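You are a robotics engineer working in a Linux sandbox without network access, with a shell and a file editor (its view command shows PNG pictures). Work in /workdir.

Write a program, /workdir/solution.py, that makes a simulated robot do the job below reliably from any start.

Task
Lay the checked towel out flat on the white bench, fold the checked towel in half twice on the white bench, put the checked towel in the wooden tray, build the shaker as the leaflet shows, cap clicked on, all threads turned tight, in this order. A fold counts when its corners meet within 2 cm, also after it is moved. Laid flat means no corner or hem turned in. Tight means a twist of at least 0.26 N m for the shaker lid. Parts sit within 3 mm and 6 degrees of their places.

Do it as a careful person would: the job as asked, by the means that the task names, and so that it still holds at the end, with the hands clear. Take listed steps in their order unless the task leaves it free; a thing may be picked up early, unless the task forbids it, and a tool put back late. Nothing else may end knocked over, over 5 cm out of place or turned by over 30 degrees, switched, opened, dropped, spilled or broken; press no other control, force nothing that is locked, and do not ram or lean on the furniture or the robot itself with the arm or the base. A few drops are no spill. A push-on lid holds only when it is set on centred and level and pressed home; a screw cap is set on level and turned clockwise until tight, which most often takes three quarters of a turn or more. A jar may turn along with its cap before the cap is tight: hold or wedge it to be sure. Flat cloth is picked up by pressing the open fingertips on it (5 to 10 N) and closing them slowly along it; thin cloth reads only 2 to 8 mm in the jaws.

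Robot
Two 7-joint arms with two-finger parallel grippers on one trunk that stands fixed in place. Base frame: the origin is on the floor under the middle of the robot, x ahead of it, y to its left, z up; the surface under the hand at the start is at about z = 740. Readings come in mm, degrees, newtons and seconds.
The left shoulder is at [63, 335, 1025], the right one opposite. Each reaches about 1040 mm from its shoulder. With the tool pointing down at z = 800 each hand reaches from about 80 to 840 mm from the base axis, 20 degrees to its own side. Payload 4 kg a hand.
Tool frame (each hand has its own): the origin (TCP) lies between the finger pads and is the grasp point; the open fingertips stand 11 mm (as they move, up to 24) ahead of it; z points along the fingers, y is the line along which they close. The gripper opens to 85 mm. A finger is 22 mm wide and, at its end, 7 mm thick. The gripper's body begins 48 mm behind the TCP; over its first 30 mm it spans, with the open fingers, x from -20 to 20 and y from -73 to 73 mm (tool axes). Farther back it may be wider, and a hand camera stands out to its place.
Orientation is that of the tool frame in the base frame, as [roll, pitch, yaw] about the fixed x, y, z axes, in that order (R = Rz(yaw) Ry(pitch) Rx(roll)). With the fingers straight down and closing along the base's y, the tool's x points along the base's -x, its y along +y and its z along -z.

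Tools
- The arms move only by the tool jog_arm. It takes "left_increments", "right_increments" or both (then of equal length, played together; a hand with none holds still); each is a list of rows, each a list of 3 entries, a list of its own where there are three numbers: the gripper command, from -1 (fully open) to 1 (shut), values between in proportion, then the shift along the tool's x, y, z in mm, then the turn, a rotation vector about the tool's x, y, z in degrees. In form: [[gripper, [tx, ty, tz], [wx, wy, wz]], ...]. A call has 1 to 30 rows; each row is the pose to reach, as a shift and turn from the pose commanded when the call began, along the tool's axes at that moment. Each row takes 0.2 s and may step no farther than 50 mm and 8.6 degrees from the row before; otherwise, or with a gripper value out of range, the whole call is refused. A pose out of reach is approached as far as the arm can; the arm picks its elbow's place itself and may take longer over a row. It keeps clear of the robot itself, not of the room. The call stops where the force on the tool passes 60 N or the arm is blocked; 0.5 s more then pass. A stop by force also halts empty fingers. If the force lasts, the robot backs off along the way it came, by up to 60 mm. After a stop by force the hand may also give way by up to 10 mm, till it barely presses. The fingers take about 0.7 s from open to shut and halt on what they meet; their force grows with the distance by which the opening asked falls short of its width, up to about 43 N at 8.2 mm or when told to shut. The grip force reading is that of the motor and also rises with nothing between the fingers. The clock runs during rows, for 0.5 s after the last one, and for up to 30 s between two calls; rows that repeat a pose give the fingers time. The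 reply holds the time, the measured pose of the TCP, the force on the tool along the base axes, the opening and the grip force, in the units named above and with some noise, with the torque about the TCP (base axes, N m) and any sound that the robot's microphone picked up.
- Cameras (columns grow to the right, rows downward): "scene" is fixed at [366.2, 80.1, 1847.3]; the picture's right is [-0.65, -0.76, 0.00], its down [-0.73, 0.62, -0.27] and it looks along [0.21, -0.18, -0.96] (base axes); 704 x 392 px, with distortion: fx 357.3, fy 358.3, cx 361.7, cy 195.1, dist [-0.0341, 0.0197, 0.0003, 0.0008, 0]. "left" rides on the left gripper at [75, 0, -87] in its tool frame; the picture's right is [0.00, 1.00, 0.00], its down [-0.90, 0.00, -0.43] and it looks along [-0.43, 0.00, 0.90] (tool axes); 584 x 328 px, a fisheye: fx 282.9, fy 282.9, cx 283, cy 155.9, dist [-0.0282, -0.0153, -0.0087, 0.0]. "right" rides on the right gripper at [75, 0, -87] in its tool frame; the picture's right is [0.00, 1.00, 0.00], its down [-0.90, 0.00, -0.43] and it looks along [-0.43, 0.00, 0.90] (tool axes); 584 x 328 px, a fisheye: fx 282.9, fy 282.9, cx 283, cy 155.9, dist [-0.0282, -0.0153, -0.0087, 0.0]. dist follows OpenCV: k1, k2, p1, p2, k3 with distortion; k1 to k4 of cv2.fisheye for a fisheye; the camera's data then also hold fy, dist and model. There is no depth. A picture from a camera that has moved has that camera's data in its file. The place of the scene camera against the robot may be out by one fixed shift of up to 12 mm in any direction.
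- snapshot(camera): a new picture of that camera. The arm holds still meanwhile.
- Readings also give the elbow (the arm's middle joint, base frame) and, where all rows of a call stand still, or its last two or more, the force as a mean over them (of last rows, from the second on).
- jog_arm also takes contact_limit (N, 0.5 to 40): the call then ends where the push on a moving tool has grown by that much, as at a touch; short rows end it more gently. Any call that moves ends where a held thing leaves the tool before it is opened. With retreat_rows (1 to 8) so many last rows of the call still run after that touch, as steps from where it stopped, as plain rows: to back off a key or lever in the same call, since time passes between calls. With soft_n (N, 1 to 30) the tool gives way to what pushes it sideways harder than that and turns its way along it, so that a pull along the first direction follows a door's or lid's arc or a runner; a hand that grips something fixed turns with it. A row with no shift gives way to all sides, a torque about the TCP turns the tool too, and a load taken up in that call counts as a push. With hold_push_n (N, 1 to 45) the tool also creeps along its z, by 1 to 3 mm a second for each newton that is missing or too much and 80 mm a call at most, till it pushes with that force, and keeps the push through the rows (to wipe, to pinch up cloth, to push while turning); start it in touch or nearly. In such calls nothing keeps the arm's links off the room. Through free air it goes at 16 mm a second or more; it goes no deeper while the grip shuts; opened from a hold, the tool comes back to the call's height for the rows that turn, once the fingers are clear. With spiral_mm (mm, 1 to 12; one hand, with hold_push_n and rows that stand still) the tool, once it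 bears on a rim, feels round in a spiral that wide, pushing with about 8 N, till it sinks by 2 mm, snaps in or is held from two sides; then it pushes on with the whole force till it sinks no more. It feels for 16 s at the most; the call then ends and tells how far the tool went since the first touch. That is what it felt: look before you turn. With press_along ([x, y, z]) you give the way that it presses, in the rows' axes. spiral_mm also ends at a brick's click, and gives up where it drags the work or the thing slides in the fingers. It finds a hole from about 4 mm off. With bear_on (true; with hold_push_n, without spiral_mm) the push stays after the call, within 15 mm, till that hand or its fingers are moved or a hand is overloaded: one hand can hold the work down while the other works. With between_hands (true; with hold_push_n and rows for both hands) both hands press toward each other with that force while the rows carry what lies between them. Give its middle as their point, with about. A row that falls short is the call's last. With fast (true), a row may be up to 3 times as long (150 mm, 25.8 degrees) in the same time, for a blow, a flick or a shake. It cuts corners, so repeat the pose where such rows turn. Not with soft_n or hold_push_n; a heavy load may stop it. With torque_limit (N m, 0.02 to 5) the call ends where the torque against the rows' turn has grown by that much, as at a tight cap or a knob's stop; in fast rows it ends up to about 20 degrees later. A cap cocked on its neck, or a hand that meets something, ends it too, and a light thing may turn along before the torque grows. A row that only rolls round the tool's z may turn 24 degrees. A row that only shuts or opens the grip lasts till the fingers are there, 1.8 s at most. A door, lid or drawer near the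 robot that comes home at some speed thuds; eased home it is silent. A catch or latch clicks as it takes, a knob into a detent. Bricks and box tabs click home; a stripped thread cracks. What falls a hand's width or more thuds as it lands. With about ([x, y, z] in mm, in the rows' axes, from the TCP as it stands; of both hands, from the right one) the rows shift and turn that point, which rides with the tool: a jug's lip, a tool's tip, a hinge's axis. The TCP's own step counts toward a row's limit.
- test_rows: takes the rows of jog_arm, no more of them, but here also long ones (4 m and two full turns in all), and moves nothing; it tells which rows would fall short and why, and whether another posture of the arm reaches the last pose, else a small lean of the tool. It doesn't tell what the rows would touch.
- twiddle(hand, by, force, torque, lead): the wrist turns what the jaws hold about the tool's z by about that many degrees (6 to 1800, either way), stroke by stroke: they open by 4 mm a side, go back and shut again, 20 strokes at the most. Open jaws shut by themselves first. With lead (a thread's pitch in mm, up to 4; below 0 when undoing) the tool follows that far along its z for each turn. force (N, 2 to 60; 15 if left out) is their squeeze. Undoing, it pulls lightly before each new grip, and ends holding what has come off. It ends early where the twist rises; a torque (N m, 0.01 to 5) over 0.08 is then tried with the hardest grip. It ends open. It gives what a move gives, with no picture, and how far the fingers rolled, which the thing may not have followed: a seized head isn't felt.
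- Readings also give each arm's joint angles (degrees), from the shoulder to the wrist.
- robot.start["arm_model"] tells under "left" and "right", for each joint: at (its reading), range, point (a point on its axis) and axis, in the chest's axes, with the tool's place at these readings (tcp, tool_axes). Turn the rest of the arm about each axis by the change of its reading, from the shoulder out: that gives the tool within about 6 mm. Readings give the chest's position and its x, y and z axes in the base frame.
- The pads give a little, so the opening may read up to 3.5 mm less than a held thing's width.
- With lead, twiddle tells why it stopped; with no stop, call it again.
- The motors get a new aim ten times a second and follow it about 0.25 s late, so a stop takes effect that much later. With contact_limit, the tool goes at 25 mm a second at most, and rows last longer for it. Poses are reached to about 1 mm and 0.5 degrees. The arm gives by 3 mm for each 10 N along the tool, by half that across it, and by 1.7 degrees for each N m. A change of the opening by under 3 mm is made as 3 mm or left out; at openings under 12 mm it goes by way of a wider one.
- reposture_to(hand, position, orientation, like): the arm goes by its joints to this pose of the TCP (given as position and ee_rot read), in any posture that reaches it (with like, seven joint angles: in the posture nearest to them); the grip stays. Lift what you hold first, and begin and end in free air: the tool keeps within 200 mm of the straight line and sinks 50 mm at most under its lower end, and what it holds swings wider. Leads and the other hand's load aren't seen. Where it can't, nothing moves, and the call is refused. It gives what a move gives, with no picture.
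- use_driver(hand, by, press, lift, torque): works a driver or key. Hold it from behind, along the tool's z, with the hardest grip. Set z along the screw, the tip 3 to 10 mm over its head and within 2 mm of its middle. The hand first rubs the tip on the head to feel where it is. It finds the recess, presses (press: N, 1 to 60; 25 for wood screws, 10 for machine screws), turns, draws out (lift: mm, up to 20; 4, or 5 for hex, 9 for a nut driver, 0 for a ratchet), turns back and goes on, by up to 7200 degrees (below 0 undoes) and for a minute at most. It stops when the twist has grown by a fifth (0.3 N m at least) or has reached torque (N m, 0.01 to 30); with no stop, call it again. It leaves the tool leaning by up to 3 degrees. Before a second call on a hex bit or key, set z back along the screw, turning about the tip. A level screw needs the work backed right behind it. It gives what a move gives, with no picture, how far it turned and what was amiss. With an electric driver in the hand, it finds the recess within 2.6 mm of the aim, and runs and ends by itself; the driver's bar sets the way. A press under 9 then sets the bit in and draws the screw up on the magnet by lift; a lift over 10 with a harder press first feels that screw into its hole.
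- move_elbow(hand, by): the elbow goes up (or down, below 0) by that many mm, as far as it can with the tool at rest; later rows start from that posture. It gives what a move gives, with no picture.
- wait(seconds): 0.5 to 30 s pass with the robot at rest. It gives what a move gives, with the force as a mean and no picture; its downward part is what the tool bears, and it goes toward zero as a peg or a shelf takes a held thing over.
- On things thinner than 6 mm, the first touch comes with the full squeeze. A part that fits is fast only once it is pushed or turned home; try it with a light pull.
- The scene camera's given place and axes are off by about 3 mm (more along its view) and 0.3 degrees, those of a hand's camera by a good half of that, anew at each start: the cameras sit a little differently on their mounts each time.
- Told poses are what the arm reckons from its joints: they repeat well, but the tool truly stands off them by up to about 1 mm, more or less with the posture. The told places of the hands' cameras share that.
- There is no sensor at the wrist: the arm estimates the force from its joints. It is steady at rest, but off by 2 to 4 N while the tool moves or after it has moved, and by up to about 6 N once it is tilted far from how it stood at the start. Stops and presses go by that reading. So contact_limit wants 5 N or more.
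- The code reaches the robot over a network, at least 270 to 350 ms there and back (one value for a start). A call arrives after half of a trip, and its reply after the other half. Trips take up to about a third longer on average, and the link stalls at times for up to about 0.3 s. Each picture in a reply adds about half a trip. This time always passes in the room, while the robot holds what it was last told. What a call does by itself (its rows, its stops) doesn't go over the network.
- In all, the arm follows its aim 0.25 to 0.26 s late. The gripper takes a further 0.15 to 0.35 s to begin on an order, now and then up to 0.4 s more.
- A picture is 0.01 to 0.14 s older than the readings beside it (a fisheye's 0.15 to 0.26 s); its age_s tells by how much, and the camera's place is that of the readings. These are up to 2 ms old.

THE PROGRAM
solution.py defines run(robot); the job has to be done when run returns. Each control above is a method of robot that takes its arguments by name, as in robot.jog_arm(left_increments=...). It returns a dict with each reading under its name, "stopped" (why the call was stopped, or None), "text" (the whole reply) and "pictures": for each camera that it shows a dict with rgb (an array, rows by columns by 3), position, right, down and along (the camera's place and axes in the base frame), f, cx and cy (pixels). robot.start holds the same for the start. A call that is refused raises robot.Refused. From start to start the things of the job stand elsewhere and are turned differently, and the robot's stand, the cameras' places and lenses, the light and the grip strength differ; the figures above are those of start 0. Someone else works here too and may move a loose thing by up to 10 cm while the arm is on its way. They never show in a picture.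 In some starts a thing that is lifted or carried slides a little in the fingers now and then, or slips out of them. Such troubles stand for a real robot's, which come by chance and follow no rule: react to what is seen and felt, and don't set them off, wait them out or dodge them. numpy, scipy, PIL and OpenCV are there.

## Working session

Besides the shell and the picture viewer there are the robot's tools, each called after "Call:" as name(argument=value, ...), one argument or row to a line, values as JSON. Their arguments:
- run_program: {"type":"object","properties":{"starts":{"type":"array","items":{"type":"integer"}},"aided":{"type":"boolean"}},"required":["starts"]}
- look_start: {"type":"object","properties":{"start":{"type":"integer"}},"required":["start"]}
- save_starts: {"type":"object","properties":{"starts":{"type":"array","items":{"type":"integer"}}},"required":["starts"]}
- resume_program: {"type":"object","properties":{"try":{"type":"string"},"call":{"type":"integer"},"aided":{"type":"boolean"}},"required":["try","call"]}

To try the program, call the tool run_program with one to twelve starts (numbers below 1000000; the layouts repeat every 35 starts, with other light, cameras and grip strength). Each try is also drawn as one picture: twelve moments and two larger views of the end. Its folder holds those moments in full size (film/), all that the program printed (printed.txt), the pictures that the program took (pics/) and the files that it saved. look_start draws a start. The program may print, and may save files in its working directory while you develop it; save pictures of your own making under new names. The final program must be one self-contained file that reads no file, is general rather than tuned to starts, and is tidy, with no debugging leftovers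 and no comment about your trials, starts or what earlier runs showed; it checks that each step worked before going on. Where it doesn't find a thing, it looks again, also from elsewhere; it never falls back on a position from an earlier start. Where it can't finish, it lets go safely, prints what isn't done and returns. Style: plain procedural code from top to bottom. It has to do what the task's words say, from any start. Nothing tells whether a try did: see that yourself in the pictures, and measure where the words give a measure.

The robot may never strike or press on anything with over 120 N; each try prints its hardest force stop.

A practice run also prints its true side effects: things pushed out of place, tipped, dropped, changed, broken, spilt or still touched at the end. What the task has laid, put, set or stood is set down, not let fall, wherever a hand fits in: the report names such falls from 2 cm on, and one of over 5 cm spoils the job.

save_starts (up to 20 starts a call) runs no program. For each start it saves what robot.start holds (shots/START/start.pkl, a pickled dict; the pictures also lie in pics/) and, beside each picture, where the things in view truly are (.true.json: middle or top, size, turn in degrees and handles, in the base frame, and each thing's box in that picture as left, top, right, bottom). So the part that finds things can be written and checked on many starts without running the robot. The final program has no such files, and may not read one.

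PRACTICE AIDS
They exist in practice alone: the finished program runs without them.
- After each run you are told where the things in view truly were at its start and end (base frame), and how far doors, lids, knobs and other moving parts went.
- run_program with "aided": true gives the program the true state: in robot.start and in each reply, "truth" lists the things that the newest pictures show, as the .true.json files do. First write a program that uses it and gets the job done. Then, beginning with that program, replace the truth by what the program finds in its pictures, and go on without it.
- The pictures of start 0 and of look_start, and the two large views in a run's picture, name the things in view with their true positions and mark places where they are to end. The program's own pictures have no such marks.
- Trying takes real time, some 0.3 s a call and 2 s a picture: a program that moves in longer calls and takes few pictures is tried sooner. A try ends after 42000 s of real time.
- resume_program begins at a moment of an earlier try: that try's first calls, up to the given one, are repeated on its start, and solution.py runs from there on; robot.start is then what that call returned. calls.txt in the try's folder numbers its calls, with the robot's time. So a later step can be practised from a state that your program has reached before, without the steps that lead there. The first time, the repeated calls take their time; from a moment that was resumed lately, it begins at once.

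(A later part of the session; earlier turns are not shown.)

```bash
cd /workdir; sed -n 1,330p src/c_towel.py
```

```text
# ---------------------------------------------------------------- holding cloth

def clamp(hands):
    """Shuts the fingers with their full force, which they only reach once they are off the bench."""
    play({hand: [here(hand, 6), here(hand, 6, 3 * UP), here(hand, 0, 3 * UP), here(hand, 0, 3 * UP)] for hand in hands})
    for _ in range(3):
        weak = [hand for hand in hands if now["reply"][hand + "_finger_force"] < 19]
        if weak:
            play({hand: [here(hand, gap(hand) + 4, UP), here(hand, 0, UP), here(hand, 0, UP)] for hand in weak})


def pinch(spots, opening):
    """Presses the open fingertips on the cloth at {hand: (place, yaw)} and closes them along it."""
    aim.update({hand: (yaw, UPRIGHT) for hand, (place, yaw) in spots.items()})
    tilts = {hand: level_tilt(hand, np.r_[place, TOP + 8], yaw) for hand, (place, yaw) in spots.items()}
    log("    >> tilts", {hand: round(float(np.linalg.norm(t))) for hand, t in tilts.items()})  #dev
    glide({hand: by_tips(hand, np.r_[place, TOP + 60], yaw, tilts[hand], opening) for hand, (place, yaw) in spots.items()})
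    for opening in (opening, opening + 6, opening + 12):
        goals = {hand: by_tips(hand, np.r_[place, TOP + 8], yaw, tilts[hand], opening) for hand, (place, yaw) in spots.items()}
        play({hand: line(pos(hand), rot(hand), *goal, step=99, count=3) + [goal] * 2 for hand, goal in goals.items()})
        closing = [opening] * 3 + list(np.linspace(opening, 13, (opening - 8) // 5))
        bear({hand: [here(hand, g, rot(hand)[:, 2] * (tip_reach(opening) - tip_reach(g))) for g in closing] for hand in spots}, 7)
        clamp(list(spots))
        spots = {hand: spots[hand] for hand in spots if gap(hand) < 0.5}
        if not spots:
            return
        play({hand: [here(hand, opening + 6)] * 2 for hand in spots})
    raise Trouble("the fingers did not catch the towel")


def sweep(goals, count, power=1.0, yaws=None, tilt=None):
    """Carries pinched cloth to {hand: fingertips}, starting and ending softly. With a power over 1 it goes across early."""
    progress = np.cumsum(np.convolve(np.ones(count), np.ones(4))) / (4 * count)
    paths = {}
    for hand, goal in goals.items():
        start, (yaw0, tilt0) = tip(hand), aim[hand]
        aim[hand] = yaw1, tilt1 = yaws[hand] if yaws else yaw0, tilt0 if tilt is None else tilt
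        offset = turn_vector(rot(hand) @ by_tips(hand, start, yaw0, tilt0)[1].T)
        paths[hand] = []
        for s in progress:
            tips = start + (goal - start) * [1 - (1 - s) ** power, 1 - (1 - s) ** power, s]
            r = by_tips(hand, tips, yaw0 + (yaw1 - yaw0) * s, np.multiply(tilt0, 1 - s) + np.multiply(tilt1, s))[1]
            r = turn(offset * (1 - s)) @ r
            paths[hand].append((tips - 24 * r[:, 2], r, 0))
    play(paths)
    check_held(goals)


def check_held(hands):
    if any(gap(hand) < 0.4 for hand in hands):
        raise Trouble("the towel slipped out of the fingers")


def has_layers(hand, count):
    return 0.9 * count - 0.2 < gap(hand) < count + 3.3


def let_go(hands, opening, rise=80):
    play({hand: [here(hand, opening)] * 3 + line(pos(hand), rot(hand), *here(hand, opening, (UP - rot(hand)[:, 2]) * rise / 2), count=5)
          for hand in hands})


def scoop(place, inward, opening):
    """The right hand takes the far end of the edge that the left holds up: one finger holds it down while the other slides in under it.
    That slackens the edge, so the left hand draws it straight before the fingers shut."""
    def pose(g, lead=0):
        tilt = np.cross(np.r_[inward, 0], UP) * min(10, math.degrees(math.asin(2 / (g + 7))))
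        p, r, _ = by_tips("right", np.r_[place + inward * (opening - 10 - g / 2), TOP + 9], yaw_across(inward, 0), tilt, g)
        return p, r, max(13, g - lead)
    first, slack = pose(opening), pos("left")
    move("right", first[0] + 40 * UP, first[1], opening)
    if move("right", first[0], step=8, contact_limit=12):
        return False
    tw("scoop", "right")  #dev
    closing = [pose(g, 5) for g in np.linspace(opening, 13, (opening - 8) // 5)]
    bear({"right": [first] * 3 + closing}, 10, press_along=downward("right"), bear_on=True)
    tw("raised", "right")  #dev
    move("left", slack + 10 * unit(tip("left") - tip("right")), step=3)
    tw("drawn", "right")  #dev
    clamp(["right"])
    log("    >> scoop", gap("right"))  #dev
    tw("scooped", "right")  #dev
    if has_layers("right", 2):
        return True
    move("left", slack, step=3)
    return False


def grip_overhang(hand, place, inward, r, opening, way, bite, layers, holds=lambda: True):
    """Takes a hem that hangs over the bench's edge by its two faces, or else lets it be. The lower fingertip follows way: (inward, z)."""
    side = np.sign(r[:2, 1] @ inward)
    drift = 1.3 * (r[:2, 2] - inward * (r[:2, 2] @ inward)) / -r[2, 2]

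    def pose(s, z, g=opening):
        return by_finger(np.r_[place + inward * s + drift * (TOP + 8 - z), z], r, g, side)
    entry = pose(*way[0])
    move(hand, pose(way[0][0], TOP + 50)[0], r, opening)
    move(hand, pose(way[0][0], TOP + 8)[0])
    if move(hand, entry[0], step=5, contact_limit=10):
        deepest = way[0][1] + pos(hand)[2] - entry[0][2] + 2
        log("    !! deepest", deepest)  #dev
        if deepest > TOP - 10:
            raise Trouble("there is no room for the fingers beside the bench")
        way = [(s, max(z, deepest)) for s, z in way]
    play({hand: line(pos(hand), rot(hand), *pose(*way[1]), count=3) + [pose(*point) for point in way[2:] + way[-1:]]})
    tw("under", hand)  #dev
    last, z = way[-1]
    closing = [pose(last + (bite - last) * s, z, opening + (13 - opening) * s) for s in np.linspace(0, 1, 13)]
    play({hand: jaws_first(closing) + [pose(bite, z, 0)] * 3})
    if now["reply"][hand + "_finger_force"] < 19:
        clamp([hand])
    log("    >> overhang", gap(hand))  #dev
    if has_layers(hand, layers) and holds():
        return True
    tw("missed", hand)  #dev
    play({hand: jaws_first(closing[::-1]) + [pose(*point) for point in way[-1:] + way[::-1]] + [pose(way[0][0], TOP + 50)]})
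    return False


def slide_off(hand, way, opening):
    """Opens a little, with the lower finger kept still, draws the fingers out along this way and lifts them."""
    tips, r = tip(hand), rot(hand)
    shifts = [np.multiply(way, s) for s in (0, 0, 0, *range(0, 50, 5))]
    play({hand: [by_finger(tips + shift, r, opening, -1) for shift in shifts + [shifts[-1] + z * UP for z in (15, 50)]]})


# ---------------------------------------------------------------- the towel

LONG, WIDE = 452.0, 314.0


def look_pose(hand, centre):
    """A pose beside centre from which the hand's camera looks straight down."""
    side = 1 if hand == "left" else -1
    return np.r_[centre + [0, side * 165], TOP + 260], turn([-25 * side, 0, 0]) @ down(-90 * side), 85


def hover(centre):
    goals = {hand: look_pose(hand, np.array(centre, float)) for hand in HANDS}
    for hand in reversed(HANDS):
        if np.linalg.norm(turn_vector(goals[hand][1] @ rot(hand).T)) > 50:
            swing(hand, *goals[hand][:2])
    glide(goals)


def look_down(centre):
    hover(centre)
    return [snap(hand) for hand in HANDS]


def find_scene():
    """Finds the towel, the bench's front edge, the foot of the leaflet and the tray."""
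    first = [prepared(now["robot"].start["pictures"][hand], 85) for hand in HANDS]
    swing("left", [430, 200, 1080], down(-120))
    first.append(snap("left"))
    draw_elbow_in()
    outline = towel_outline(first, (550, -100), 450)
    centres = [(520, -100), (520, 80), (520, -250)]
    if outline is not None:
        centres.insert(0, outline.mean(0))
    for _ in range(6):
        centre = centres.pop(0)
        mark("start")  #dev
        pics = look_down(centre)
        outline = towel_outline(pics, centre, 330)
        if outline is not None and np.linalg.norm(outline.mean(0) - centre) < 25:
            break
        if outline is not None:
            centres.insert(0, outline.mean(0))
        if not centres:
            raise Trouble("the towel was not found")
    if outline is None:
        raise Trouble("the towel was not found")
    middle, near = outline.mean(0), outline[:, 0].min()
    edge = front_edge(pics, middle[1], near - 150, near + 25) or front_edge(look_down(centre - [80, 0]), middle[1], near - 220, near + 25)
    if edge is None:
        raise Trouble("the bench's edge was not found")
    scene.update(middle=middle, outline=outline, edge=edge, foot=leaflet_foot(pics, middle[1], edge + 385, edge + 560))
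    scene["tray"] = tray_pose(first + pics, middle + [30, 320], edge) or look_at_tray(middle + [30, 320])
    log("    >> scene", middle.round(), round(edge, 1), [round(scene["foot"](middle[1] + y)) for y in (-156, 156)], scene["tray"])  #dev
    return pics


def look_at_tray(guess):
    for shift in ((0, -50), (0, 70), (110, 0), (-90, 0)):
        p = np.r_[guess + shift, TOP + 280]
        swing("left", p, lean("left", p, -90))
        mark("tray")  #dev
        tray = tray_pose([snap("left")], guess, scene["edge"])
        if tray:
            log("    >> tray", tray)  #dev
            return tray
    raise Trouble("the tray was not found")


def tray_rim(near, far):
    """The y of the tray's rightmost point between these distances from the bench's edge."""
    centre, angle = scene["tray"]
    corners = [centre + (a * heading(angle) + b * heading(angle + 90))[:2] for a, b in ((-145, 110), (-145, -110), (145, -110), (145, 110))]
    rim = np.vstack([np.linspace(a, b, 40) for a, b in zip(corners, corners[1:])])
    return rim[(rim[:, 0] > scene["edge"] + near) & (rim[:, 0] < scene["edge"] + far), 1].min(initial=1000)


def nudge_tray():
    """Slides the tray a little to the left where it leaves the towel too little room. Tells whether it did."""
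    need = min(40, scene["middle"][1] + max(191 - tray_rim(-50, 240), 161 - tray_rim(-50, LONG + 13)))
    log("    >> nudge", round(need))  #dev
    if need < 8:
        return False
    centre, angle = scene["tray"]
    pose = lambda s, z: by_tips("left", np.r_[centre, TOP + z] + s * heading(angle + 90), angle - 90, opening=85)
    move("left", *pose(60, 140))
    move("left", *pose(60, 16), step=20)
    move("left", *pose(93 + need, 16), step=6, contact_limit=25)
    play({"left": [here("left", 85, shift) for shift in ((0, -12, 0), (0, -12, 120))]})
    scene["tray"] = look_at_tray(centre + [0, need])
    return True


def nudge_leaflet():
    """Slides the leaflet a little back where it leaves the towel too little room. Tells whether it did."""
    ys = {"left": scene["middle"][1] + 50, "right": scene["middle"][1] - 140}
    need = {hand: np.clip(scene["edge"] + LONG + 7 - scene["foot"](y), -14, 43) for hand, y in ys.items()}
    log("    >> leaflet", need)  #dev
    if max(need.values()) < 16:
        return False
    hover(scene["middle"])

    def pose(hand, s, z):
        side = 1 if hand == "left" else -1
        return by_tips(hand, np.array([scene["foot"](ys[hand]) - 7 + s, ys[hand], TOP + z + 3]), -90 * side, (-20 * side, 0, 0))
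    play({hand: [pose(hand, -40, 90), pose(hand, -14, 30), pose(hand, -14, 9), pose(hand, -14, 9)] for hand in HANDS})
    tw("leaflet", "left")  #dev
    goals = {hand: pose(hand, need[hand] + 50 * pose(hand, need[hand], 9)[1][0, 2], 9) for hand in HANDS}
    play({hand: line(pos(hand), rot(hand), *goal, count=10) for hand, goal in goals.items()}, contact_limit=12)
    tw("leaflet pushed", "left")  #dev
    play({hand: [here(hand, 0, shift) for shift in ((-10, 0, 8), (-50, 0, 90))] for hand in HANDS})
    return True


def pinch_row(cells, row, left, right, opening):
    """Pinches the towel with both hands, at these offsets (away, to the left) from the two outer squares of a row."""
    a, b = check_at(cells, row, 7)[0], check_at(cells, row, 0)[0]
    across = unit(a - b)
    axes = np.array([-left_of(across), across])
    pinch({"left": (a + left @ axes, yaw_across(axes[0], -90)), "right": (b + right @ axes, yaw_across(axes[0], 90))}, opening)


def lay_back(y, longer):
    """Lifts the pinched towel, so that its flaps fall open, and lays it down with its far hem first. It hangs longer by {hand: mm}."""
    near = min(scene["edge"], math.sqrt(700 ** 2 - (SHOULDER["left"][1] - y - 135) ** 2) - 237)
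    left, right = tip("left"), tip("right")
    sides = {"left": left[1], "right": right[1] + 4}
    sweep({hand: np.array([left[0] - 33, sides[hand], TOP + 290 + longer[hand]]) for hand in HANDS}, 12, yaws={"left": -90, "right": 90})
    y -= (sides["left"] + sides["right"]) / 2
    sweep({hand: np.array([near + 380, y + sides[hand], TOP + 245 + longer[hand]]) for hand in HANDS}, 7)
    sweep({hand: np.array([near + 125 - longer[hand], y + sides[hand], TOP + 35 + 0.7 * longer[hand]]) for hand in HANDS}, 16, 1.7)
    let_go(HANDS, 45)


def shake_out(pics, y):
    """Takes the crumpled towel at two squares on its far side and lays it down anew."""
    outline = towel_outline(pics, scene["middle"], 330)
    if outline is None:
        raise Trouble("the towel was lost from sight")
    dots = np.array([p for pic in pics for p in dark_checks(pic, TOP + 4)])

    def square(offset):
        nearest = dots[np.linalg.norm(dots - outline.mean(0) - offset, axis=1).argmin()]
        return dots[np.linalg.norm(dots - nearest, axis=1) < 14].mean(0)
    pinch({"left": (square((34, 129)) + [14.5, -5], -90), "right": (square((72, -140)) + [8, -18], 90)}, 50)
    lay_back(y - 18, {"left": 0, "right": 35})


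def drape(cells, reach, y, far):
    """Hangs the towel by the ends of its far hem in front of the bench, and draws it up over the edge till that hem is at far."""
    def hold(columns, aside):
        seen = [column for column in columns if (0, column) in cells] or columns[:1]
        column = next((column for column in seen if reach[column] >= 22), seen[0])
        return 14 if reach[column] >= 22 else -5, aside if column == columns[0] else PITCH * (column - columns[0])
    edge = scene["edge"]
    holds = {"left": hold((7, 6), -5), "right": hold((0, 1), -19)}
    pinch_row(cells, 0, holds["left"], holds["right"], 46)
    span = 7 * PITCH + holds["left"][1] - holds["right"][1]
    span = np.clip(np.linalg.norm(tip("left") - tip("right")), span - 8, span + 1)
    sides = {"left": y + span / 2, "right": y - span / 2}
    to = lambda x, z, way: {hand: np.array([x, sides[hand], z]) + way * (holds[hand][0] - 14) for hand in HANDS}
    sweep(to(edge - 25, TOP + 445, UP), 22, 0.8, {"left": -90, "right": 90})
    sweep(to(edge - 20, TOP + 260, UP), 6)
    sweep(to(far - 42, TOP + 28, heading(0)), 22, tilt=(0, -20, 0))
    sweep(to(far - 42, TOP + 20, heading(0)), 2)
    stroke = [(0, 0), (0, 0), (6, -3), (12, -6), (18, -9), (24, -11), (20, 5), (15, 25), (10, 45), (5, 65)]
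    play({hand: [here(hand, 24, (x, 0, z)) for x, z in stroke] for hand in HANDS})


def pull_back(cells, row, by):
    """Draws the towel a little toward the robot, which unrolls its far hem and brings that within reach."""
    pinch_row(cells, row, (0, -13), (0, -10), 46)
    sweep({hand: tip(hand) + [-by, 0, 0.4 * by] for hand in HANDS}, 12, yaws={"left": -90, "right": 90})
    let_go(HANDS, 45)


def row_counts(cells, rows):
    return np.array([sum((row, column) in cells for column in range(8)) for row in range(rows)])


def lies_flat(cells, reach, least, far):
    """All rows of squares show, but for one that hangs over the bench's edge, and the far hem runs out fully in at least so many columns."""
    counts = row_counts(cells, 11)
    if counts[:10].min() < 6 or counts[:10].sum() < 77:
        return False
    if counts[10] >= 5:
        return (reach >= 22).sum() >= least
    hangs_over = check_at(cells, 10, 4)[0][0] < scene["edge"] + 10 and check_at(cells, 0, 4)[0][0] > far - 58
    return hangs_over and ((reach >= 22) & (reach <= 40)).sum() >= least


def lay_flat(pics):
    y = min(scene["middle"][1] + 8, tray_rim(-50, LONG + 13) - WIDE / 2 - 12)
    far = min(scene["foot"](y - WIDE / 2), scene["foot"](y + WIDE / 2), scene["edge"] + LONG + 13)
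    cells, reach = {}, None
    for attempt in range(8):
        counts = row_counts(cells, 10)
        depth = check_at(cells, 0, 4)[0][0] - scene["edge"] if cells else 0
        try:
            mark("l1")  #dev
            if counts[5:8].sum() >= 18 and depth > 335:
                pull_back(cells, 6, 105)
```

```bash
cd /workdir; sed -n 330,610p src/c_towel.py
```

```text
                pull_back(cells, 6, 105)
            elif counts[:4].sum() < 18:
                shake_out(pics, y)
            elif depth > 245 and (min(reach[[0, 7]]) < 22 or (reach < 22).sum() > 1):
                pull_back(cells, 2 if counts[3] == 8 else 1, 80)
            else:
                mark("flat")  #dev
                drape(cells, reach, y, far)
        except Trouble:
            log("    !! flat step failed")  #dev
            let_go_safely()
        pics = look_down((scene["edge"] + 215, y))
        cells = scene["cells"] = lattice(pics, TOP + 2.5)
        reach = hem_reach(pics, cells) if cells else None
        log("    >> rows", row_counts(cells, 11), reach)  #dev
        if attempt == STOP_L1: raise Cap()  #dev
        if lies_flat(cells, reach, 8 - attempt // 2, far):
            return
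    raise Trouble("the towel would not lie flat")


def fold_across():
    """Lifts the towel by its middle line, so that it hangs doubled, and draws it on to the bench with its hems overhanging."""
    edge = scene["edge"]
    y = min(scene["middle"][1] + 8, tray_rim(-50, 240) - 186)
    pinch_row(scene["cells"], 5, (4, -13), (6, -10), 44)
    span, skew = np.linalg.norm(tip("left") - tip("right")), 10
    left = y + WIDE / 2 - 18
    to = lambda x, z: {"left": np.array([x, left, z]), "right": np.array([x, left - span, z])}
    sweep(to(tip("left")[0], TOP + 250), 10, yaws={"left": -90, "right": 90})
    sweep(to(edge - 40, TOP + 250), 9)
    sweep(to(edge - 20, TOP + 160), 4)
    goals, slant = to(edge + 184, TOP + 12), math.degrees(skew / span)
    goals["right"][0] += skew
    sweep(goals, 18, yaws={"left": slant - 90, "right": slant + 90}, tilt=(0, 20, 0))
    let_go(HANDS, 30)
    for shift in (165, 130):
        mark("f1")  #dev
        scene["views"] = look_down((max(edge + shift, 235 + shift), y))
        scene["cells"] = lattice(scene["views"], TOP + 6)
        counts = row_counts(scene["cells"], 8)
        log("    >> rows", counts)  #dev
        if counts[1:5].sum() >= 26 and counts[6:].sum() <= 3:
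            return
    raise Trouble("the first fold is not even")


def carry(goals, rolls, count):
    """Carries the flap to {hand: fingertips}, while the hands roll to {hand: roll}."""
    paths = {}
    for hand, goal in goals.items():
        start, roll = tip(hand), now[hand + " roll"]
        offset = turn_vector(rot(hand) @ rolled(hand, start, roll).T)
        paths[hand] = []
        for s in np.arange(1, count + 1) / count:
            tips = start + (goal - start) * s
            r = turn(offset * (1 - s)) @ rolled(hand, tips, roll + (rolls[hand] - roll) * s)
            paths[hand].append((tips - 24 * r[:, 2], r, 0))
        now[hand + " roll"] = rolls[hand]
    play(paths)


def tension():
    return (now["reply"]["left_force"][0] - now["reply"]["right_force"][0]) / 2


def take_left_side(cells):
    """The left hand takes the two overhanging corners and lifts the left edge by them. Then the right takes the far end of that edge.
    Gives how far from its usual place the left hand holds the corners."""
    edge, ahead, leftward = scene["edge"], np.array([1.0, 0]), np.array([0, 1.0])
    square, away, across = check_at(cells, 5, 7)
    side = (square + 13 * across)[1]
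    corner = np.array([edge - 16, side - 6 + stripes_end(scene["views"][0], np.array([edge - 2, side]), ahead, leftward)])
    log("    >> left side", round(corner[1] + 6 - side))  #dev
    above = np.r_[corner + 20, TOP + 120]
    swing("left", above, rolled("left", above, -28, 12))
    square = check_at(cells, 0, 7)[0]
    above = np.r_[square + [0, -145], TOP + 190]
    swing("right", above, lean("right", above, 0))

    def hold_down(*heights):
        play({"right": [by_tips("right", np.r_[square - 20 * away - 30 * across, TOP + z], 0, (0, 15, 0)) for z in heights]})
        bear({"right": [here("right", 0)] * 4}, 9, press_along=downward("right"), bear_on=True)

    def both_come_up():
        """Lifts the corners. Where one stays behind, the other is laid back."""
        tw("c shut", "left")  #dev
        grip = pos("left"), rot("left")
        move("right", pos("right") + 25 * UP, step=10)
        now.update({"left roll": -28, "right roll": 0})
        carry({"left": tip("left") + [3 - 75 * rot("left")[0, 2], -13, 53]}, {"left": -15}, 6)
        log("    >> lifted", gap("left"))  #dev
        if gap("left") >= 2.05:
            return True
        tw("c slipped", "left")  #dev
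        move("left", *grip, step=10)
        hold_down(20, 12, 12)
        return False
    hold_down(60, 60, 30, 12, 12)
    way = [(-16, TOP - 41), (16, TOP - 40), (16, TOP - 25), (19, TOP - 8), (26, TOP + 7)]
    r = rolled("left", np.r_[corner, TOP], -28, 12)
    shifts = (0, 0), (2, 4), (3, -4), (2, 9), (3, 0)
    shifts = [(-9, 0)] * FORCE + list(shifts[FORCE:])  #dev
    held = next((shift for shift in shifts if grip_overhang("left", corner + shift, -leftward, r, 85, way, 33, 2, both_come_up)), None)
    if held is None:
        raise Trouble("the fingers did not catch the two corners")
    for attempt in range(5):
        above = np.r_[square + [0, -10], TOP + 120]
        move("right", above, lean("right", above, 0), 80)
        mark("rod")  #dev
        seen = end_check(snap("right"), square, ahead, leftward, 11)
        log("    >> rod end moved", None if seen is None else (seen - square).round())  #dev
        if seen is not None and (seen - square)[1] > -20 and np.linalg.norm(seen - square) < 45:
            square = seen
        place = square - 3 * away + (5 - min(attempt, 3)) * across
        place[1] = max(place[1] - 4, min(place[1], tray_rim(place[0] - edge - 14, place[0] - edge + 14) - 26))
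        if scoop(place, -across, 44):
            return held
        let_go(["right"], 44, 40)
    raise Trouble("the fingers did not catch the end of the fold")


def slid_by(pics, corner, along):
    """How far the lower half has slid to the left at its near and its far end, going by its outer squares."""
    dots = np.array([p for pic in pics for p in dark_checks(pic, TOP + 4)]).reshape(-1, 2) - corner
    ahead, off = dots @ along, dots @ left_of(along) - 32
    shown = (abs(off) < 24) & (ahead > 5) & (ahead < 240) & (dots[:, 0] + corner[0] > scene["edge"] + 10)
    outer = shown & ~(shown & (abs(ahead - ahead[:, None]) < 15) & (off < off[:, None] - 10)).any(1)
    halves = [(np.median(ahead[half]), np.median(off[half])) for half in (outer & (ahead < 120), outer & (ahead >= 120)) if half.any()]
    log("    >> outer", np.round(halves).tolist())  #dev
    if len(halves) == 2 and halves[1][0] - halves[0][0] > 100:
        return np.polyval(np.polyfit(*np.transpose(halves), 1), (0, LONG / 2))
    return [np.median(off[outer]) if outer.any() else 0] * 2


def lower_corners(y):
    """The two right corners of the half that lies on the bench, which are expected at about this y."""
    ahead, leftward = np.array([1.0, 0]), np.array([0, 1.0])
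    mark("f2 top")  #dev
    near = end_check(snap("left"), np.array([scene["edge"] + 30, y + 36]), -ahead, -leftward)
    far = end_check(snap("right"), np.array([scene["edge"] + 235, y + 30]), ahead, -leftward)
    log("    >> base", near, far)  #dev
    if near is None and far is None:
        raise Trouble("the towel's lower half was not seen")
    near, far = far - [203, -20] if near is None else near, near + [203, -20] if far is None else far
    along = unit(far - near)
    return near - 25 * along - 32 * left_of(along), far + 3 * along - 32 * left_of(along)


def fold_along():
    """Turns the left half over on to the right one like a page, and aims it at where the lower corners are seen."""
    square, away, across = check_at(scene["cells"], 5, 0)
    near = square - 22 * away - 32 * across
    held = take_left_side(scene["cells"])
    edge, span, slack = scene["edge"], np.linalg.norm(tip("right") - tip("left")) + 1, math.inf

    def flap(x, y, z, far_y, far_z, left_roll, right_roll, count):
        """Carries the flap on, and brings the hands closer for the next step where they stretch its edge."""
        nonlocal span
        far = np.array([x + math.sqrt(span ** 2 - (far_y - y) ** 2 - (far_z - z) ** 2), far_y, TOP + far_z])
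        carry({"left": np.array([x, y, TOP + z]), "right": far}, {"left": left_roll, "right": right_roll}, count)
        check_held(HANDS)
        if tension() > slack + 1.8:
            span = max(span - tension() + slack, 202)
    y = tip("right")[1] - 8
    rest = max(min(tray_rim(-50, 240) - 222, scene["middle"][1] - 36), near[1] + 30)
    flap(edge + 12, y, 55, y + 4, 50, -15, -10, 6)
    span, slack = np.clip(span + 2, 211, 218), np.clip(tension(), 0, 1.5)
    flap(edge + 12, rest + 245, 74, rest + 268, 76, -10, -5, 8)
    flap(edge + 14, rest + 174, 130, rest + 192, 129, 0, 0, 6)
    near, far = lower_corners(rest)

    def approach(short, z, far_z, roll, count):
        log("    >> corners", near.round(), far.round())  #dev
        flap(near[0] + 7.5 + held[0], near[1] + 39 - held[1] + short, z, far[1] + 32 + short, far_z, roll, roll * 8 / 7, count)
    approach(128, 127, 130, 0, 2)
    approach(92, 100, 123, 13, 4)
    for step in ((52, 62, 102, 26, 5), (22, 36, 72, 31, 4)):
        approach(*step)
        mark("f2 pull")  #dev
        slid = slid_by([snap(hand) for hand in HANDS], near, unit(far - near))
        near, far = near + [0, slid[0]], far + [0, slid[1]]
    for step in ((7, 21, 44, 34, 3), (1, 14, 22, 35, 2)):
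        approach(*step)
        along = unit(far - near)
        mark("f2 low")  #dev
        pushed = 2 - side_line(snap("left"), near + along * max(-2, edge - 6 - near[0]), along, -left_of(along))
        near = near + [0, pushed]
    approach(1, 12 + 0.6 * np.clip(pushed, 0, 8), 15, 35, 2)
    tw("f2 laid", "left")  #dev
    slide_off("right", (0.15, -0.8, 0.5), 26)
    tw("f2 far off", "right")  #dev
    slide_off("left", (-1, 0, 0), 13)
    tw("f2 open", "left")  #dev
    above = np.r_[max(near[0] + 80, 380), near[1] + 300, TOP + 220]
    move("left", above, lean("left", above, 0), 85)
    scene["packet"] = near, unit(far - near)
    check_packet(near)


def check_packet(corner):
    """The squares of the top layer must lie in rows that end about over this corner of the lower one."""
    middle = corner + [LONG / 4, WIDE / 4]
    for shift, height in ((25, 230), (-20, 190), (-60, 150)):
        p = np.r_[middle + [shift, 0], TOP + height]
        move("right", p, lean("right", p, 0), 85)
        mark("packet")  #dev
        pic = snap("right")
        cells = lattice([pic], TOP + 9)
        rows = np.flatnonzero(row_counts(cells, 8) >= 2)
        log("    >> packet", row_counts(cells, 8))  #dev
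        if 3 <= len(rows) <= 6 and np.linalg.norm(check_at(cells, rows[-1], 0)[0] - corner - [33, 0]) < 55:
            return
    if towel_outline([pic], middle, 200) is None:
        raise Trouble("the folded towel was not found")
    print("The folded towel's top layer is not smooth.")


def take_packet(r):
    """The right hand slides the packet a little over the bench's edge, and the left takes all its layers there."""
    edge, (corner, along) = scene["edge"], scene["packet"]
    x, y = corner + along * LONG / 2 + left_of(along) * (WIDE / 4 - 5) + [32, 0]
    aside, above = np.array([x, y - 170, TOP + 220]), np.array([edge - 12, corner[1] + 30, TOP + 130])
    move("right", aside, lean("right", aside, 0), 70)
    swing("left", above, r)
    play({"right": [by_tips("right", np.array([x, y, TOP + z]), 0, opening=70) for z in (90, 60, 25, 8, 2, 2)]})
    free, overhang, shy = 22, 22, np.interp(edge, (230, 330), (6, 0))
    for _ in range(4):
        mark("t pushed")  #dev
        pics = [snap("left")]
        while corner[0] > edge - overhang + 3 and len(pics) < 9:
            short = min(corner[0] - edge + overhang, 22)
            log("    >> short", round(short), corner.round())  #dev
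            shifts = np.linspace(0, short + free, 3 + int(short + free) // 4)
            play({"right": [here("right", 70, (-shift, 0, 0)) for shift in (*shifts[1:], shifts[-1])]})
            pics.append(snap("left"))
            corner, free = corner + checks_shift(pics[-2:], corner + [50, 45], (-0.5 * short - 2, 0)), 0
        log("    >> hem", corner.round())  #dev
        deep = min(edge - 7 - corner[0], 27)
        depth = 22 if deep < 21 or edge < 260 else 32
        way = [(-12, TOP - depth), (deep - shy, TOP - depth + 1), (deep - 0.7 * shy, TOP - depth / 2), (deep, TOP - 4), (deep + 5, TOP + 10)]
        if grip_overhang("left", corner + [0, 30], np.array([1.0, 0]), r, 85, way, deep + 9 + shy, 4):
            tw("t pinched", "left")  #dev
            play({"right": [here("right", 70, shift) for shift in ((6, 0, 8), (8, 0, 50), (40, -200, 190))]})
            return
        move("left", above)
        overhang = min(overhang + 5, 32, edge - 205)
    raise Trouble("the fingers did not catch all the layers")


def put_in_tray():
    """Lifts the packet by its hems and draws it over the tray's far rim down into the tray."""
    centre, angle = scene["tray"] = look_at_tray(scene["tray"][0])
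    slope = np.interp(scene["edge"], (230, 330), (30, 42))
    sideways = np.clip((-200 - scene["packet"][0][1]) / 4.7, 0, 16)

    def slant(yaw, back):
        return turn_vector(turn(heading(yaw + 90) * -back) @ turn(heading(yaw) * -sideways))
    take_packet(turn(slant(0, slope)) @ down(-90))
    aim["left"] = (-90, slant(0, slope))
    sweep({"left": np.r_[tip("left")[:2] + [170, 0], TOP + 290]}, 15, 0.8, tilt=slant(0, 0))
    along = heading(angle)[:2]
    sweep({"left": np.r_[centre + 160 * along, TOP + 290]}, 14, yaws={"left": angle - 90}, tilt=slant(angle, 0))
    tw("t hang", "left")  #dev
    sweep({"left": np.r_[centre + 160 * along, TOP + 255]}, 3)
    sweep({"left": np.r_[centre - 86 * along - 44 * left_of(along), TOP + 15]}, 22, 1.2, tilt=slant(angle, 30))
    tw("t laid", "left")  #dev
    tips, r = tip("left"), rot("left")
    side = np.sign(r[:2, 1] @ along)
    retreat = [(6, 0, 13), (6, 0, 13), (10, 0, 20), (10, 0, 26), (10, 0, 26)] + [(10 + 4 * k, 7 * k, 26) for k in range(1, 9)]
    play({"left": [by_finger(tips + np.r_[-along * back, z], r, opening, side) for back, z, opening in retreat]})
    for shift in (-25, 30):
        p = np.r_[centre + [0, shift], TOP + 230]
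        move("left", p, lean("left", p, -90), 85)
        mark("end")  #dev
        outline = towel_outline([snap("left")], centre, 220)
        log("    >> in tray", None if outline is None else (outline.mean(0) - centre).round())  #dev
        if outline is not None and np.linalg.norm(outline.mean(0) - centre) < 50:
            return
    raise Trouble("the towel does not lie well inside the tray")
```

```bash
cd /workdir; cat src/b_eyes.py
```

```text
# ---------------------------------------------------------------- pictures

PITCH = 39.0  # of the towel's checks


def bent(pic, angle):
    """Distance from the picture's centre, in focal lengths, of a ray at this angle to the camera's axis."""
    k = pic["dist"]
    return angle * (1 + k[0] * angle ** 2 + k[1] * angle ** 4 + k[2] * angle ** 6 + k[3] * angle ** 8)


def project(pic, points):
    d = np.asarray(points, float) - pic["position"]
    x, y, z = d @ np.array(pic["right"]), d @ np.array(pic["down"]), d @ np.array(pic["along"])
    r = np.hypot(x, y) + 1e-9
    scale = bent(pic, np.minimum(np.arctan2(r, z), 1.3)) / r
    return np.stack([pic["cx"] + pic["f"] * scale * x, pic["cy"] + pic["fy"] * scale * y], -1)


def prepared(pic, opening):
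    """A hand camera's picture with the bench scaled to white, and with the pixels that the fingers leave free."""
    rgb = pic["rgb"].astype(np.float32)
    middle = rgb[:190, 70:-70].reshape(-1, 3)
    low, high = np.percentile(middle.min(1), (55, 92))
    white = np.median(middle[(middle.min(1) >= low) & (middle.min(1) <= high)], 0)
    y, x = np.indices(rgb.shape[:2])
    x, y = (x - pic["cx"]) / pic["f"], (y - pic["cy"]) / pic["fy"]
    angles = np.linspace(0, 1.3, 100)
    angle = np.interp(np.hypot(x, y), bent(pic, angles), angles)
    z = np.hypot(x, y) / np.tan(angle + 1e-9) + 1e-9
    back = np.maximum(0.90 * y + 0.43 * z, 1e-6)
    ahead = 64 * (0.90 * z - 0.43 * y) / back - 87
    aside = abs(x) / back
    finger = (86 * aside > opening / 2 - 4) & ((64 * aside < opening / 2 + 14) | (ahead < -14))
    hidden = (ahead < -38) | (ahead < tip_reach(opening) + 3) & finger
    return dict(pic, rgb=rgb / white, free=~hidden & (angle < 0.98))


def snap(hand):
    reply = now["robot"].snapshot(camera=hand)
    log_snap(hand, reply)  #dev
    return prepared(reply["pictures"][hand], gap(hand))


def sample(pic, points, image=None):
    """The picture's values at a grid of points; nan where it does not show them."""
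    uv = project(pic, points).astype(np.float32)
    image = (pic["rgb"] if image is None else image).astype(np.float32)
    image[~pic["free"]] = math.nan
    return cv2.remap(image, uv[..., 0], uv[..., 1], cv2.INTER_LINEAR, borderValue=(math.nan,) * 3)


def grid(centre, half, z, step):
    a = np.arange(-half, half + step / 2, step)
    x, y = np.meshgrid(centre[0] + a, centre[1] + a, indexing="ij")
    return np.stack([x, y, np.full_like(x, z)], -1)


def disc(mm, step=2.0):
    n = int(mm / step) | 1
    return cv2.getStructuringElement(cv2.MORPH_ELLIPSE, (n, n))


def ramp(v, low, high):
    return np.clip((v - low) / (high - low), 0, 1).astype(np.float32)


def hue(pic, name):
    """How much each pixel has the colour of a thing, from 0 to 1."""
    rgb = cv2.GaussianBlur(pic["rgb"], (0, 0), 0.7)
    r, g, b = np.moveaxis(rgb / (rgb.sum(-1, keepdims=True) + 0.15), -1, 0)
    if name == "cap":
        return ramp(g - b, 0.06, 0.2) * ramp(g - r, 0.0, 0.04)
    if name == "ring":
        return cv2.morphologyEx(ramp(r - b, 0.08, 0.3) * ramp(r - g, 0.04, 0.14), cv2.MORPH_TOPHAT, disc(44))
    if name == "lid":
        return ramp(b - r, 0.08, 0.2) * ramp(b - g, 0.04, 0.1)
    if name == "bottle":
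        return ramp(np.minimum(g, b) - r, 0.02, 0.06) * ramp(g - b, -0.07, -0.04)
    if name == "tray":
        return ramp(r - b, 0.08, 0.16) * ramp(g - b, 0.0, 0.03)
    plain = 1 - ramp(np.ptp(rgb, axis=-1) / (rgb.mean(-1) + 0.1), 0.25, 0.45)
    if name == "strainer":
        return np.log(rgb.mean(-1) + 0.1) * plain
    grey = np.log(rgb.mean(-1) + 0.1)
    return np.minimum(abs(grey - cv2.medianBlur(grey, 5)) + abs(grey - cv2.GaussianBlur(grey, (0, 0), 2)) / 2, 0.15) * cv2.erode(plain, disc(14)) / 0.15


def band(inner, outer, step, reach):
    r = np.linalg.norm(grid((0, 0), reach, 0, step), axis=-1)
    k = ramp(r, inner - step / 2, inner + step / 2) ** (inner > 0) * (1 - ramp(r, outer - step / 2, outer + step / 2))
    return k / k.sum()


LOOKS = {"ball": (19, (9, 18), (23, 28), 0.2), "strainer": (22, (20, 25), (8, 17), 0.45), "ring": (6, (26, 30), (14, 23), 0.3),
         "lid": (14, (0, 29), (33, 39), 0.5), "cap": (10, (0, 13), (16, 21), 0.5)}


def spot(pic, name, centre, half, foot=TOP + 4, allowed=None):
    """The best match of a small part in a picture: its place and how clear it is (1 is the least that counts)."""
    height, inside, outside, least = LOOKS[name]
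    points = grid(centre, half + 42, foot + height, 1.5)
    like = sample(pic, points, hue(pic, name))
    seen = np.isfinite(like).astype(np.float32)
    plus, minus = band(*inside, 1.5, 42), band(*outside, 1.5, 42)
    mean = lambda image, kernel: cv2.filter2D(image, -1, kernel, borderType=cv2.BORDER_CONSTANT)
    like = np.nan_to_num(like)
    score = mean(like, plus) / (mean(seen, plus) + 1e-6) - mean(like, minus) / (mean(seen, minus) + 1e-6)
    good = (mean(seen, plus) > 0.9) & (mean(seen, minus) > 0.7) & (np.linalg.norm(points[..., :2] - centre[:2], axis=-1) < half)
    if allowed:
        good &= allowed(points)
    score = np.where(good, score, 0)
    i, j = np.unravel_index(score.argmax(), score.shape)
    near = np.linalg.norm(points - points[i, j], axis=-1) < 7
    weight = np.maximum(score[near] - 0.85 * score[i, j], 0) + 1e-9
    return weight @ points[near][:, :2] / weight.sum(), score[i, j] / least


def loop_heading(pic, centre, z):
    """The direction in which the ring's loop stands out."""
    turns = np.arange(0, 360, 5)
    like = sample(pic, np.array([[np.r_[centre, z] + r * heading(a) for r in range(36, 56, 2)] for a in turns]), hue(pic, "ring"))
    return bearing(np.nansum(like, 1) @ np.array([heading(a) for a in turns]))


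def cap_pose(pic, centre):
    """The cap's tilt and the heading of its axis: 90 where its outline is square, 180 where its dark hollow shows."""
    points = grid(centre, 24, TOP + 14, 0.5)
    green = np.float32(points[sample(pic, points, hue(pic, "cap")) > 0.5][:, :2])
    _, (first, second), angle = cv2.minAreaRect(green)
    shades = sample(pic, np.array([[np.r_[centre, TOP + 20] + r * heading(a) for a in range(0, 360, 15)] for r in (5, 11.5)]))
    inner, rim = np.median(shades[..., 1], 1)
    log("    >> cap pose", round(len(green) / 4 / (first + 0.5) / (second + 0.5), 2), round(first, 1), round(second, 1), round(angle), round(float(inner / rim), 2))  #dev
    if len(green) / 4 > 0.84 * (first + 0.5) * (second + 0.5):
        return 90, (angle + 90 * (first < second)) % 180 - 90
    return 180 * (inner < 0.6 * rim), 0


def bottle_axis(tilt, az):
    return heading(az) * math.sin(math.radians(tilt)) + UP * math.cos(math.radians(tilt))


def bottle_middle(x, y, tilt):
    return np.array([x, y, TOP + 2 + 75 * math.cos(math.radians(tilt)) + 29 * math.sin(math.radians(tilt))])


def bottle_misfit(views, x, y, tilt, az):
    """How badly the outline of a bottle in this pose matches the teal in the pictures: -1 is a perfect match."""
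    axis, side = bottle_axis(tilt, az), heading(az + 90)
    angles = np.linspace(0, 2 * math.pi, 24, endpoint=False)[:, None]
    circle = np.cos(angles) * side + np.sin(angles) * np.cross(axis, side)
    shell = bottle_middle(x, y, tilt) + np.vstack([r * circle + along * axis for along, r in ((-75, 29), (50, 29), (75, 26.5))])
    gain = total = 0
    for pic, like in views:
        outline = np.zeros(like.shape, np.uint8)
        cv2.fillConvexPoly(outline, cv2.convexHull(np.int32(project(pic, shell) * 16)), 255, cv2.LINE_AA, 4)
        outline = outline * pic["free"] / np.float32(255)
        gain += np.sum(outline * (2 * like - 1))
        total += like.sum()
    return -gain / max(total, 1)


def bottle_pose(pics, centre, half, allowed):
    """Fits a cylinder to the teal: its middle, its tilt and the heading of its mouth."""
    points = grid(centre, half, TOP + 30, 3.0)
    views, blobs = [], []
    for pic in pics:
        like = hue(pic, "bottle") * pic["free"]
        blob = cv2.morphologyEx(np.uint8(like > 0.5), cv2.MORPH_CLOSE, disc(30))
        count, labels = cv2.connectedComponents(cv2.morphologyEx(blob, cv2.MORPH_OPEN, disc(30)))
        found = [(sample(pic, points, labels == k) > 0.5) & allowed(points) for k in range(1, count)]
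        if found and max(map(np.sum, found)) > 150:
            k = np.argmax(list(map(np.sum, found)))
            contours = cv2.findContours(np.uint8(labels == k + 1), cv2.RETR_EXTERNAL, cv2.CHAIN_APPROX_SIMPLE)[0]
            body = cv2.drawContours(np.zeros_like(blob), contours, -1, 1, -1)
            views.append((pic, np.maximum(like * cv2.dilate(body, disc(14)), cv2.erode(body, disc(10)))))
            blobs.append((pic["position"][:2], points[found[k]][:, :2]))
    if not views:
        return None
    eye, blob = max(blobs, key=lambda b: len(b[1]))
    c = blob.mean(0)
    az = bearing(np.linalg.svd(blob - c, full_matrices=False)[2][0])

    def fit(pose, start, steps):
        f = minimize(lambda v: bottle_misfit(views, *pose(v)), start, method="Nelder-Mead",
                     options=dict(initial_simplex=np.vstack([start, start + np.diag(steps)]), xatol=0.3, fatol=1e-3, maxfev=170))
        return f.fun, pose(f.x)
    fits = [fit(lambda v: (*v, 0, 0), c + (eye - c) * 0.2, (12, 12))]
    if fits[0][0] > -0.88:
        fits += [fit(lambda v: (*v[:2], np.clip(v[2], 50, 90), v[3]), np.r_[c, 80, a], (15, 15, -20, 12)) for a in (az, az + 180)]
    misfit, (x, y, tilt, az) = min(fits)
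    middle = bottle_middle(x, y, tilt)
    if tilt > 78:
        ends = np.array([[middle + 20 * UP + heading(az) * way * k for k in range(52, 66)] for way in (1, -1)])
        shade = np.ma.masked_invalid([sample(pic, ends) for pic, _ in views]).mean((0, 2, 3)).filled(0)
        tilt, az = 90, az + 180 * (shade[0] < shade[1])
    return (middle, tilt, (az + 180) % 360 - 180) if misfit < -0.5 else None


def dark_checks(pic, z):
    """Where the dark squares of the towel's pattern lie."""
    points = grid(np.array(pic["position"]) + 60 * np.array(pic["along"]), 330, z, 2.0)
    grey = sample(pic, points).mean(-1)
    seen = np.isfinite(grey)
    grey = cv2.GaussianBlur(np.where(seen, grey, 0.9), (0, 0), 1.3)
    lows = (grey <= cv2.erode(grey, np.ones((9, 9)))) & (cv2.erode(np.uint8(seen), np.ones((7, 7))) > 0)
    lows[:12] = lows[-12:] = lows[:, :12] = lows[:, -12:] = False
    angles = np.arange(24) * math.pi / 12
    found = []
    for i, j in np.argwhere(lows):
        ring = grey[np.round(i + 8 * np.cos(angles)).astype(int), np.round(j + 8 * np.sin(angles)).astype(int)]
        if grey[i, j] < 0.52 * np.median(ring) and np.percentile(ring, 20) > 1.45 * grey[i, j]:
            weight = np.maximum(0.6 * grey[i, j] + 0.4 * np.percentile(ring, 20) - grey[i - 4:i + 5, j - 4:j + 5], 0)
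            found.append(np.tensordot(weight, points[i - 4:i + 5, j - 4:j + 5, :2]) / weight.sum())
    return found


def lattice(pics, z):
    """The largest patch of dark squares in rows and columns: {(row, column): place}, rows counted from the far one, columns from the right."""
    dots = []
    for pic in pics:
        for p in dark_checks(pic, z):
            twin = [k for k, q in enumerate(dots) if np.linalg.norm(p - q) < 14]
            if twin:
                dots[twin[0]] = (dots[twin[0]] + p) / 2
            else:
                dots.append(p)
    dots = np.array(dots).reshape(-1, 2)
    best, tried = {}, set()
    for seed in range(len(dots)):
        d = dots - dots[seed]
        d = d[abs(np.linalg.norm(d, axis=1) - PITCH) < 5]
        if seed in tried or len(d) != 4:
            continue
        axes = np.array([d[d[:, 0].argmax()], d[d[:, 1].argmax()]])
        if abs(np.linalg.det(axes)) < 0.85 * PITCH ** 2 or axes[0, 0] < 0.85 * PITCH:
            continue
        cells, used, todo = {(0, 0): dots[seed]}, {seed}, [(0, 0)]
        for i, j in todo:
            for step in ((1, 0), (-1, 0), (0, 1), (0, -1)):
                cell = (i + step[0], j + step[1])
                miss = np.linalg.norm(dots - cells[i, j] - step @ axes, axis=1)
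                k = miss.argmin()
                if cell not in cells and k not in used and miss[k] < 11:
                    cells[cell] = dots[k]
                    used.add(k)
                    todo.append(cell)
        tried |= used
        best = max(best, cells, key=len)
    if len(best) < 12:
        return {}
    index = np.array(list(best))
    right = max(range(index[:, 1].min(), index[:, 1].max()), key=lambda j: ((index[:, 1] >= j) & (index[:, 1] < j + 8)).sum() + 2 * (index[:, 1] == j).sum())
    far = max((i for i in index[:, 0] if (index[:, 0] == i).sum() >= 5), default=index[:, 0].max())
    return {(far - i, j - right): p for (i, j), p in best.items() if i <= far and 0 <= j - right < 8}


def check_at(cells, row, column):
    """The place of a square, reckoned from the nearest ones seen, and the towel's two directions there."""
    index, places = np.array(list(cells), float), np.array(list(cells.values()))
    away = abs(index - [row, column]) @ [1, 1.5]
    weight = 1 / (1 + away[:, None] ** 2 / 9)
    axes = np.linalg.lstsq(np.c_[index, np.ones(len(index))] * weight, places * weight, rcond=None)[0][:2]
    k = away.argmin()
    return places[k] + ([row, column] - index[k]) @ axes, -unit(axes[0]), unit(axes[1])


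def towel_outline(pics, centre, half):
    """Points of the bench that the towel covers."""
    points = grid(centre, half, TOP + 3, 2.0)
    dots = np.array([p for pic in pics for p in dark_checks(pic, TOP + 3)]).reshape(-1, 2)
    apart = np.linalg.norm(dots[:, None] - dots, axis=-1)
    dots = dots[(abs(apart - PITCH) < 6).sum(1) >= 2]
    cover = np.zeros(points.shape[:2], np.uint8)
    for i, j in np.int32((dots - points[0, 0, :2]) / 2):
        cv2.circle(cover, (j, i), 15, 1, -1)
    count, labels, stats, _ = cv2.connectedComponentsWithStats(cover)
    if count < 2 or stats[1:, 4].max() < 5000:
        return None
    return points[labels == 1 + stats[1:, 4].argmax()][:, :2]


def line_strength(pics, origin, angle, xs, ys):
    """For lines across the bench at these distances from origin: the share of each that shows an edge."""
    x, y = np.meshgrid(xs, ys, indexing="ij")
    points = np.r_[origin, TOP] + x[..., None] * heading(angle) + y[..., None] * heading(angle + 90)
    shares = []
    for pic in pics:
        shade = cv2.GaussianBlur(np.log(sample(pic, points) + 0.1), (3, 5), 0)
        step = abs(np.gradient(shade, axis=0)).max(-1) / (xs[1] - xs[0])
        seen = np.isfinite(step)
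        shares.append((np.where(seen, np.tanh(step / 0.03), 0).sum(1), seen.sum(1)))
    return sum(s[0] for s in shares) / np.maximum(sum(s[1] for s in shares), len(ys) / 2)


def front_edge(pics, y, near, far):
    """The x of the bench's front edge, between near and far: the last clear edge that runs right across."""
    found = []
    for pic in pics:
        xs = np.arange(near, far, 1.0)
        share = line_strength([pic], (0, y), 0, xs, np.arange(-130, 131, 3.0))
        if share.max() > 0.6:
            k = np.flatnonzero(share > 0.85 * share.max())[-1]
            weight = np.maximum(share - 0.7 * share.max(), 0) * (abs(xs - xs[k]) < 9)
            found.append(weight @ xs / weight.sum())
    return np.mean(found) if found and np.ptp(found) < 12 else None


def leaflet_foot(pics, y, near, far):
    """The first long edge behind the work: a function that gives its x at any y."""
    xs = np.arange(near, far, 2.0)
    turns = np.arange(-24, 25, 1.5)
    share = np.array([line_strength(pics, (0, y) + heading(0)[:2] * near, a, xs - near, np.arange(-150, 151, 5.0)) for a in turns])
    if share.max() < 0.33:
        return lambda at: far + 0 * at
    best = (np.diff(share) ** 2).sum(1).argmax()
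    x = xs[np.flatnonzero(share[best] > 0.5 * share.max())[0]]
    a = math.radians(turns[best])
    return lambda at: near + (x - near) / math.cos(a) - math.tan(a) * (at - y)


def tray_pose(pics, centre, edge):
    """The middle of the tray and the heading of its long side."""
    points = grid(centre, 360, TOP + 20, 4.0)
    likes = np.array([sample(pic, points, hue(pic, "tray")) for pic in pics])
    seen = np.isfinite(likes) & (points[..., 0] > edge + 15)
    like = np.where(seen, 2 * likes - 1, 0).sum(0) / np.maximum(seen.sum(0), 1)
    plate = grid((0, 0), 200, 0, 4.0)
    best = (0,)
    for angle in np.arange(-45, 45, 1.5):
        out = np.maximum(abs(plate @ heading(angle)) - 145, abs(plate @ heading(angle + 90)) - 110)
        kernel = np.clip(-out / 2, -1, 1) * (out < 16) * np.where(out < -16, 0.3, 1)
        score = cv2.filter2D(np.float32(like), -1, np.float32(kernel / abs(kernel).sum()), borderType=cv2.BORDER_CONSTANT)
        i, j = np.unravel_index(score.argmax(), score.shape)
        best = max(best, (score[i, j], angle, i, j))
    return (points[best[2:]][:2], best[1]) if best[0] > 0.3 else None


def hem_reach(pics, cells):
    """How far the stripes run on beyond the far row of squares, column by column."""
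    reach = []
    for column in range(8):
        p, u, w = check_at(cells, 0, column)
        points = np.array([[np.r_[p + u * k + w * s, TOP + 3] for s in range(-16, 17, 2)] for k in range(10, 48, 2)])
        pic = max(pics, key=lambda q: (np.isfinite(sample(q, points)).sum(), -np.linalg.norm(q["position"][:2] - p)))
        grey = sample(pic, points).mean(-1)
        sides = grey[:, -3:].mean(1) if column < 7 else grey[:, :3].mean(1)
        ended = grey[:, 5:12].min(1) > 0.8 * np.minimum(sides, grey[:, :3].mean(1))
        reach.append(8 + 2 * np.argmax(np.r_[ended[:-2] & ended[2:], True]))
    return np.array(reach)


def end_check(pic, guess, along, across, slack=6):
    """The square near guess that lies farthest along and across."""
    dots = [p for p in dark_checks(pic, TOP + 4) if np.linalg.norm(p - guess) < 125]
    paired = [p for p in dots if np.linalg.norm(p - guess) < 75
              and any(abs(np.linalg.norm(p - q) - PITCH) < slack and (p - q) @ along > 30 for q in dots)]
    return max(paired, key=lambda p: p @ (along + across), default=None)


def stripes_end(pic, start, along, outward):
    """How far outward from a line along the towel's side its first cross stripe ends; 0 where that does not show."""
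    offsets = np.arange(-18, 22.0)
    points = np.array([[np.r_[start + along * k + outward * s, TOP + 3] for s in offsets] for k in np.arange(0, 60, 1.5)])
    grey = cv2.blur(np.log(sample(pic, points).mean(-1) + 0.05), (1, 3))
    dips = np.nan_to_num(np.minimum(grey[:-14], grey[14:]) - grey[7:-7]).max(0)
    striped = np.flatnonzero((dips[:-1] > 0.16) & (dips[1:] > 0.16))
    return offsets[striped[-1] + 1] if len(striped) and striped[-1] < len(offsets) - 3 else 0


def side_line(pic, start, along, outward):
    """How far outward from start the thin dark line of the towel's side runs, seen from close by."""
    offsets, best = np.arange(-20, 24, 0.5), (0, 0)
    for slope in np.arange(-0.2, 0.21, 0.04):
        points = np.array([[np.r_[start + along * k + outward * (s + slope * k), TOP + 3] for s in offsets] for k in np.arange(0, 50, 1.5)])
        grey = np.log(sample(pic, points).mean(-1) + 0.05)
        inner, middle, outer = grey[:, :-8], grey[:, 4:-4], grey[:, 8:]
        like = np.clip(np.minimum(inner, outer) - middle, -0.1, 0.1) + 0.3 * np.clip(outer - inner, -0.2, 0.2)
        score = np.nansum(like, 0) / np.maximum(np.isfinite(like).sum(0), 10)
        best = max(best, (score.max(), offsets[4 + score.argmax()]))
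    return best[1]


def checks_shift(pics, place, expected):
    """How far the squares about this place have moved from one picture to the other, if that is near what is expected."""
    before, after = (np.reshape(dark_checks(pic, TOP + 9), (-1, 2)) for pic in pics)
    steps = (after[:, None] - before[np.linalg.norm(before - place, axis=1) < 90]).reshape(-1, 2)
    steps = steps[np.linalg.norm(steps - expected, axis=1) < 18]
    log("    >> shift", np.round(expected), len(steps), np.median(steps, 0).round() if len(steps) else None)  #dev
    return np.median(steps, 0) if len(steps) >= 2 else np.array(expected)
```

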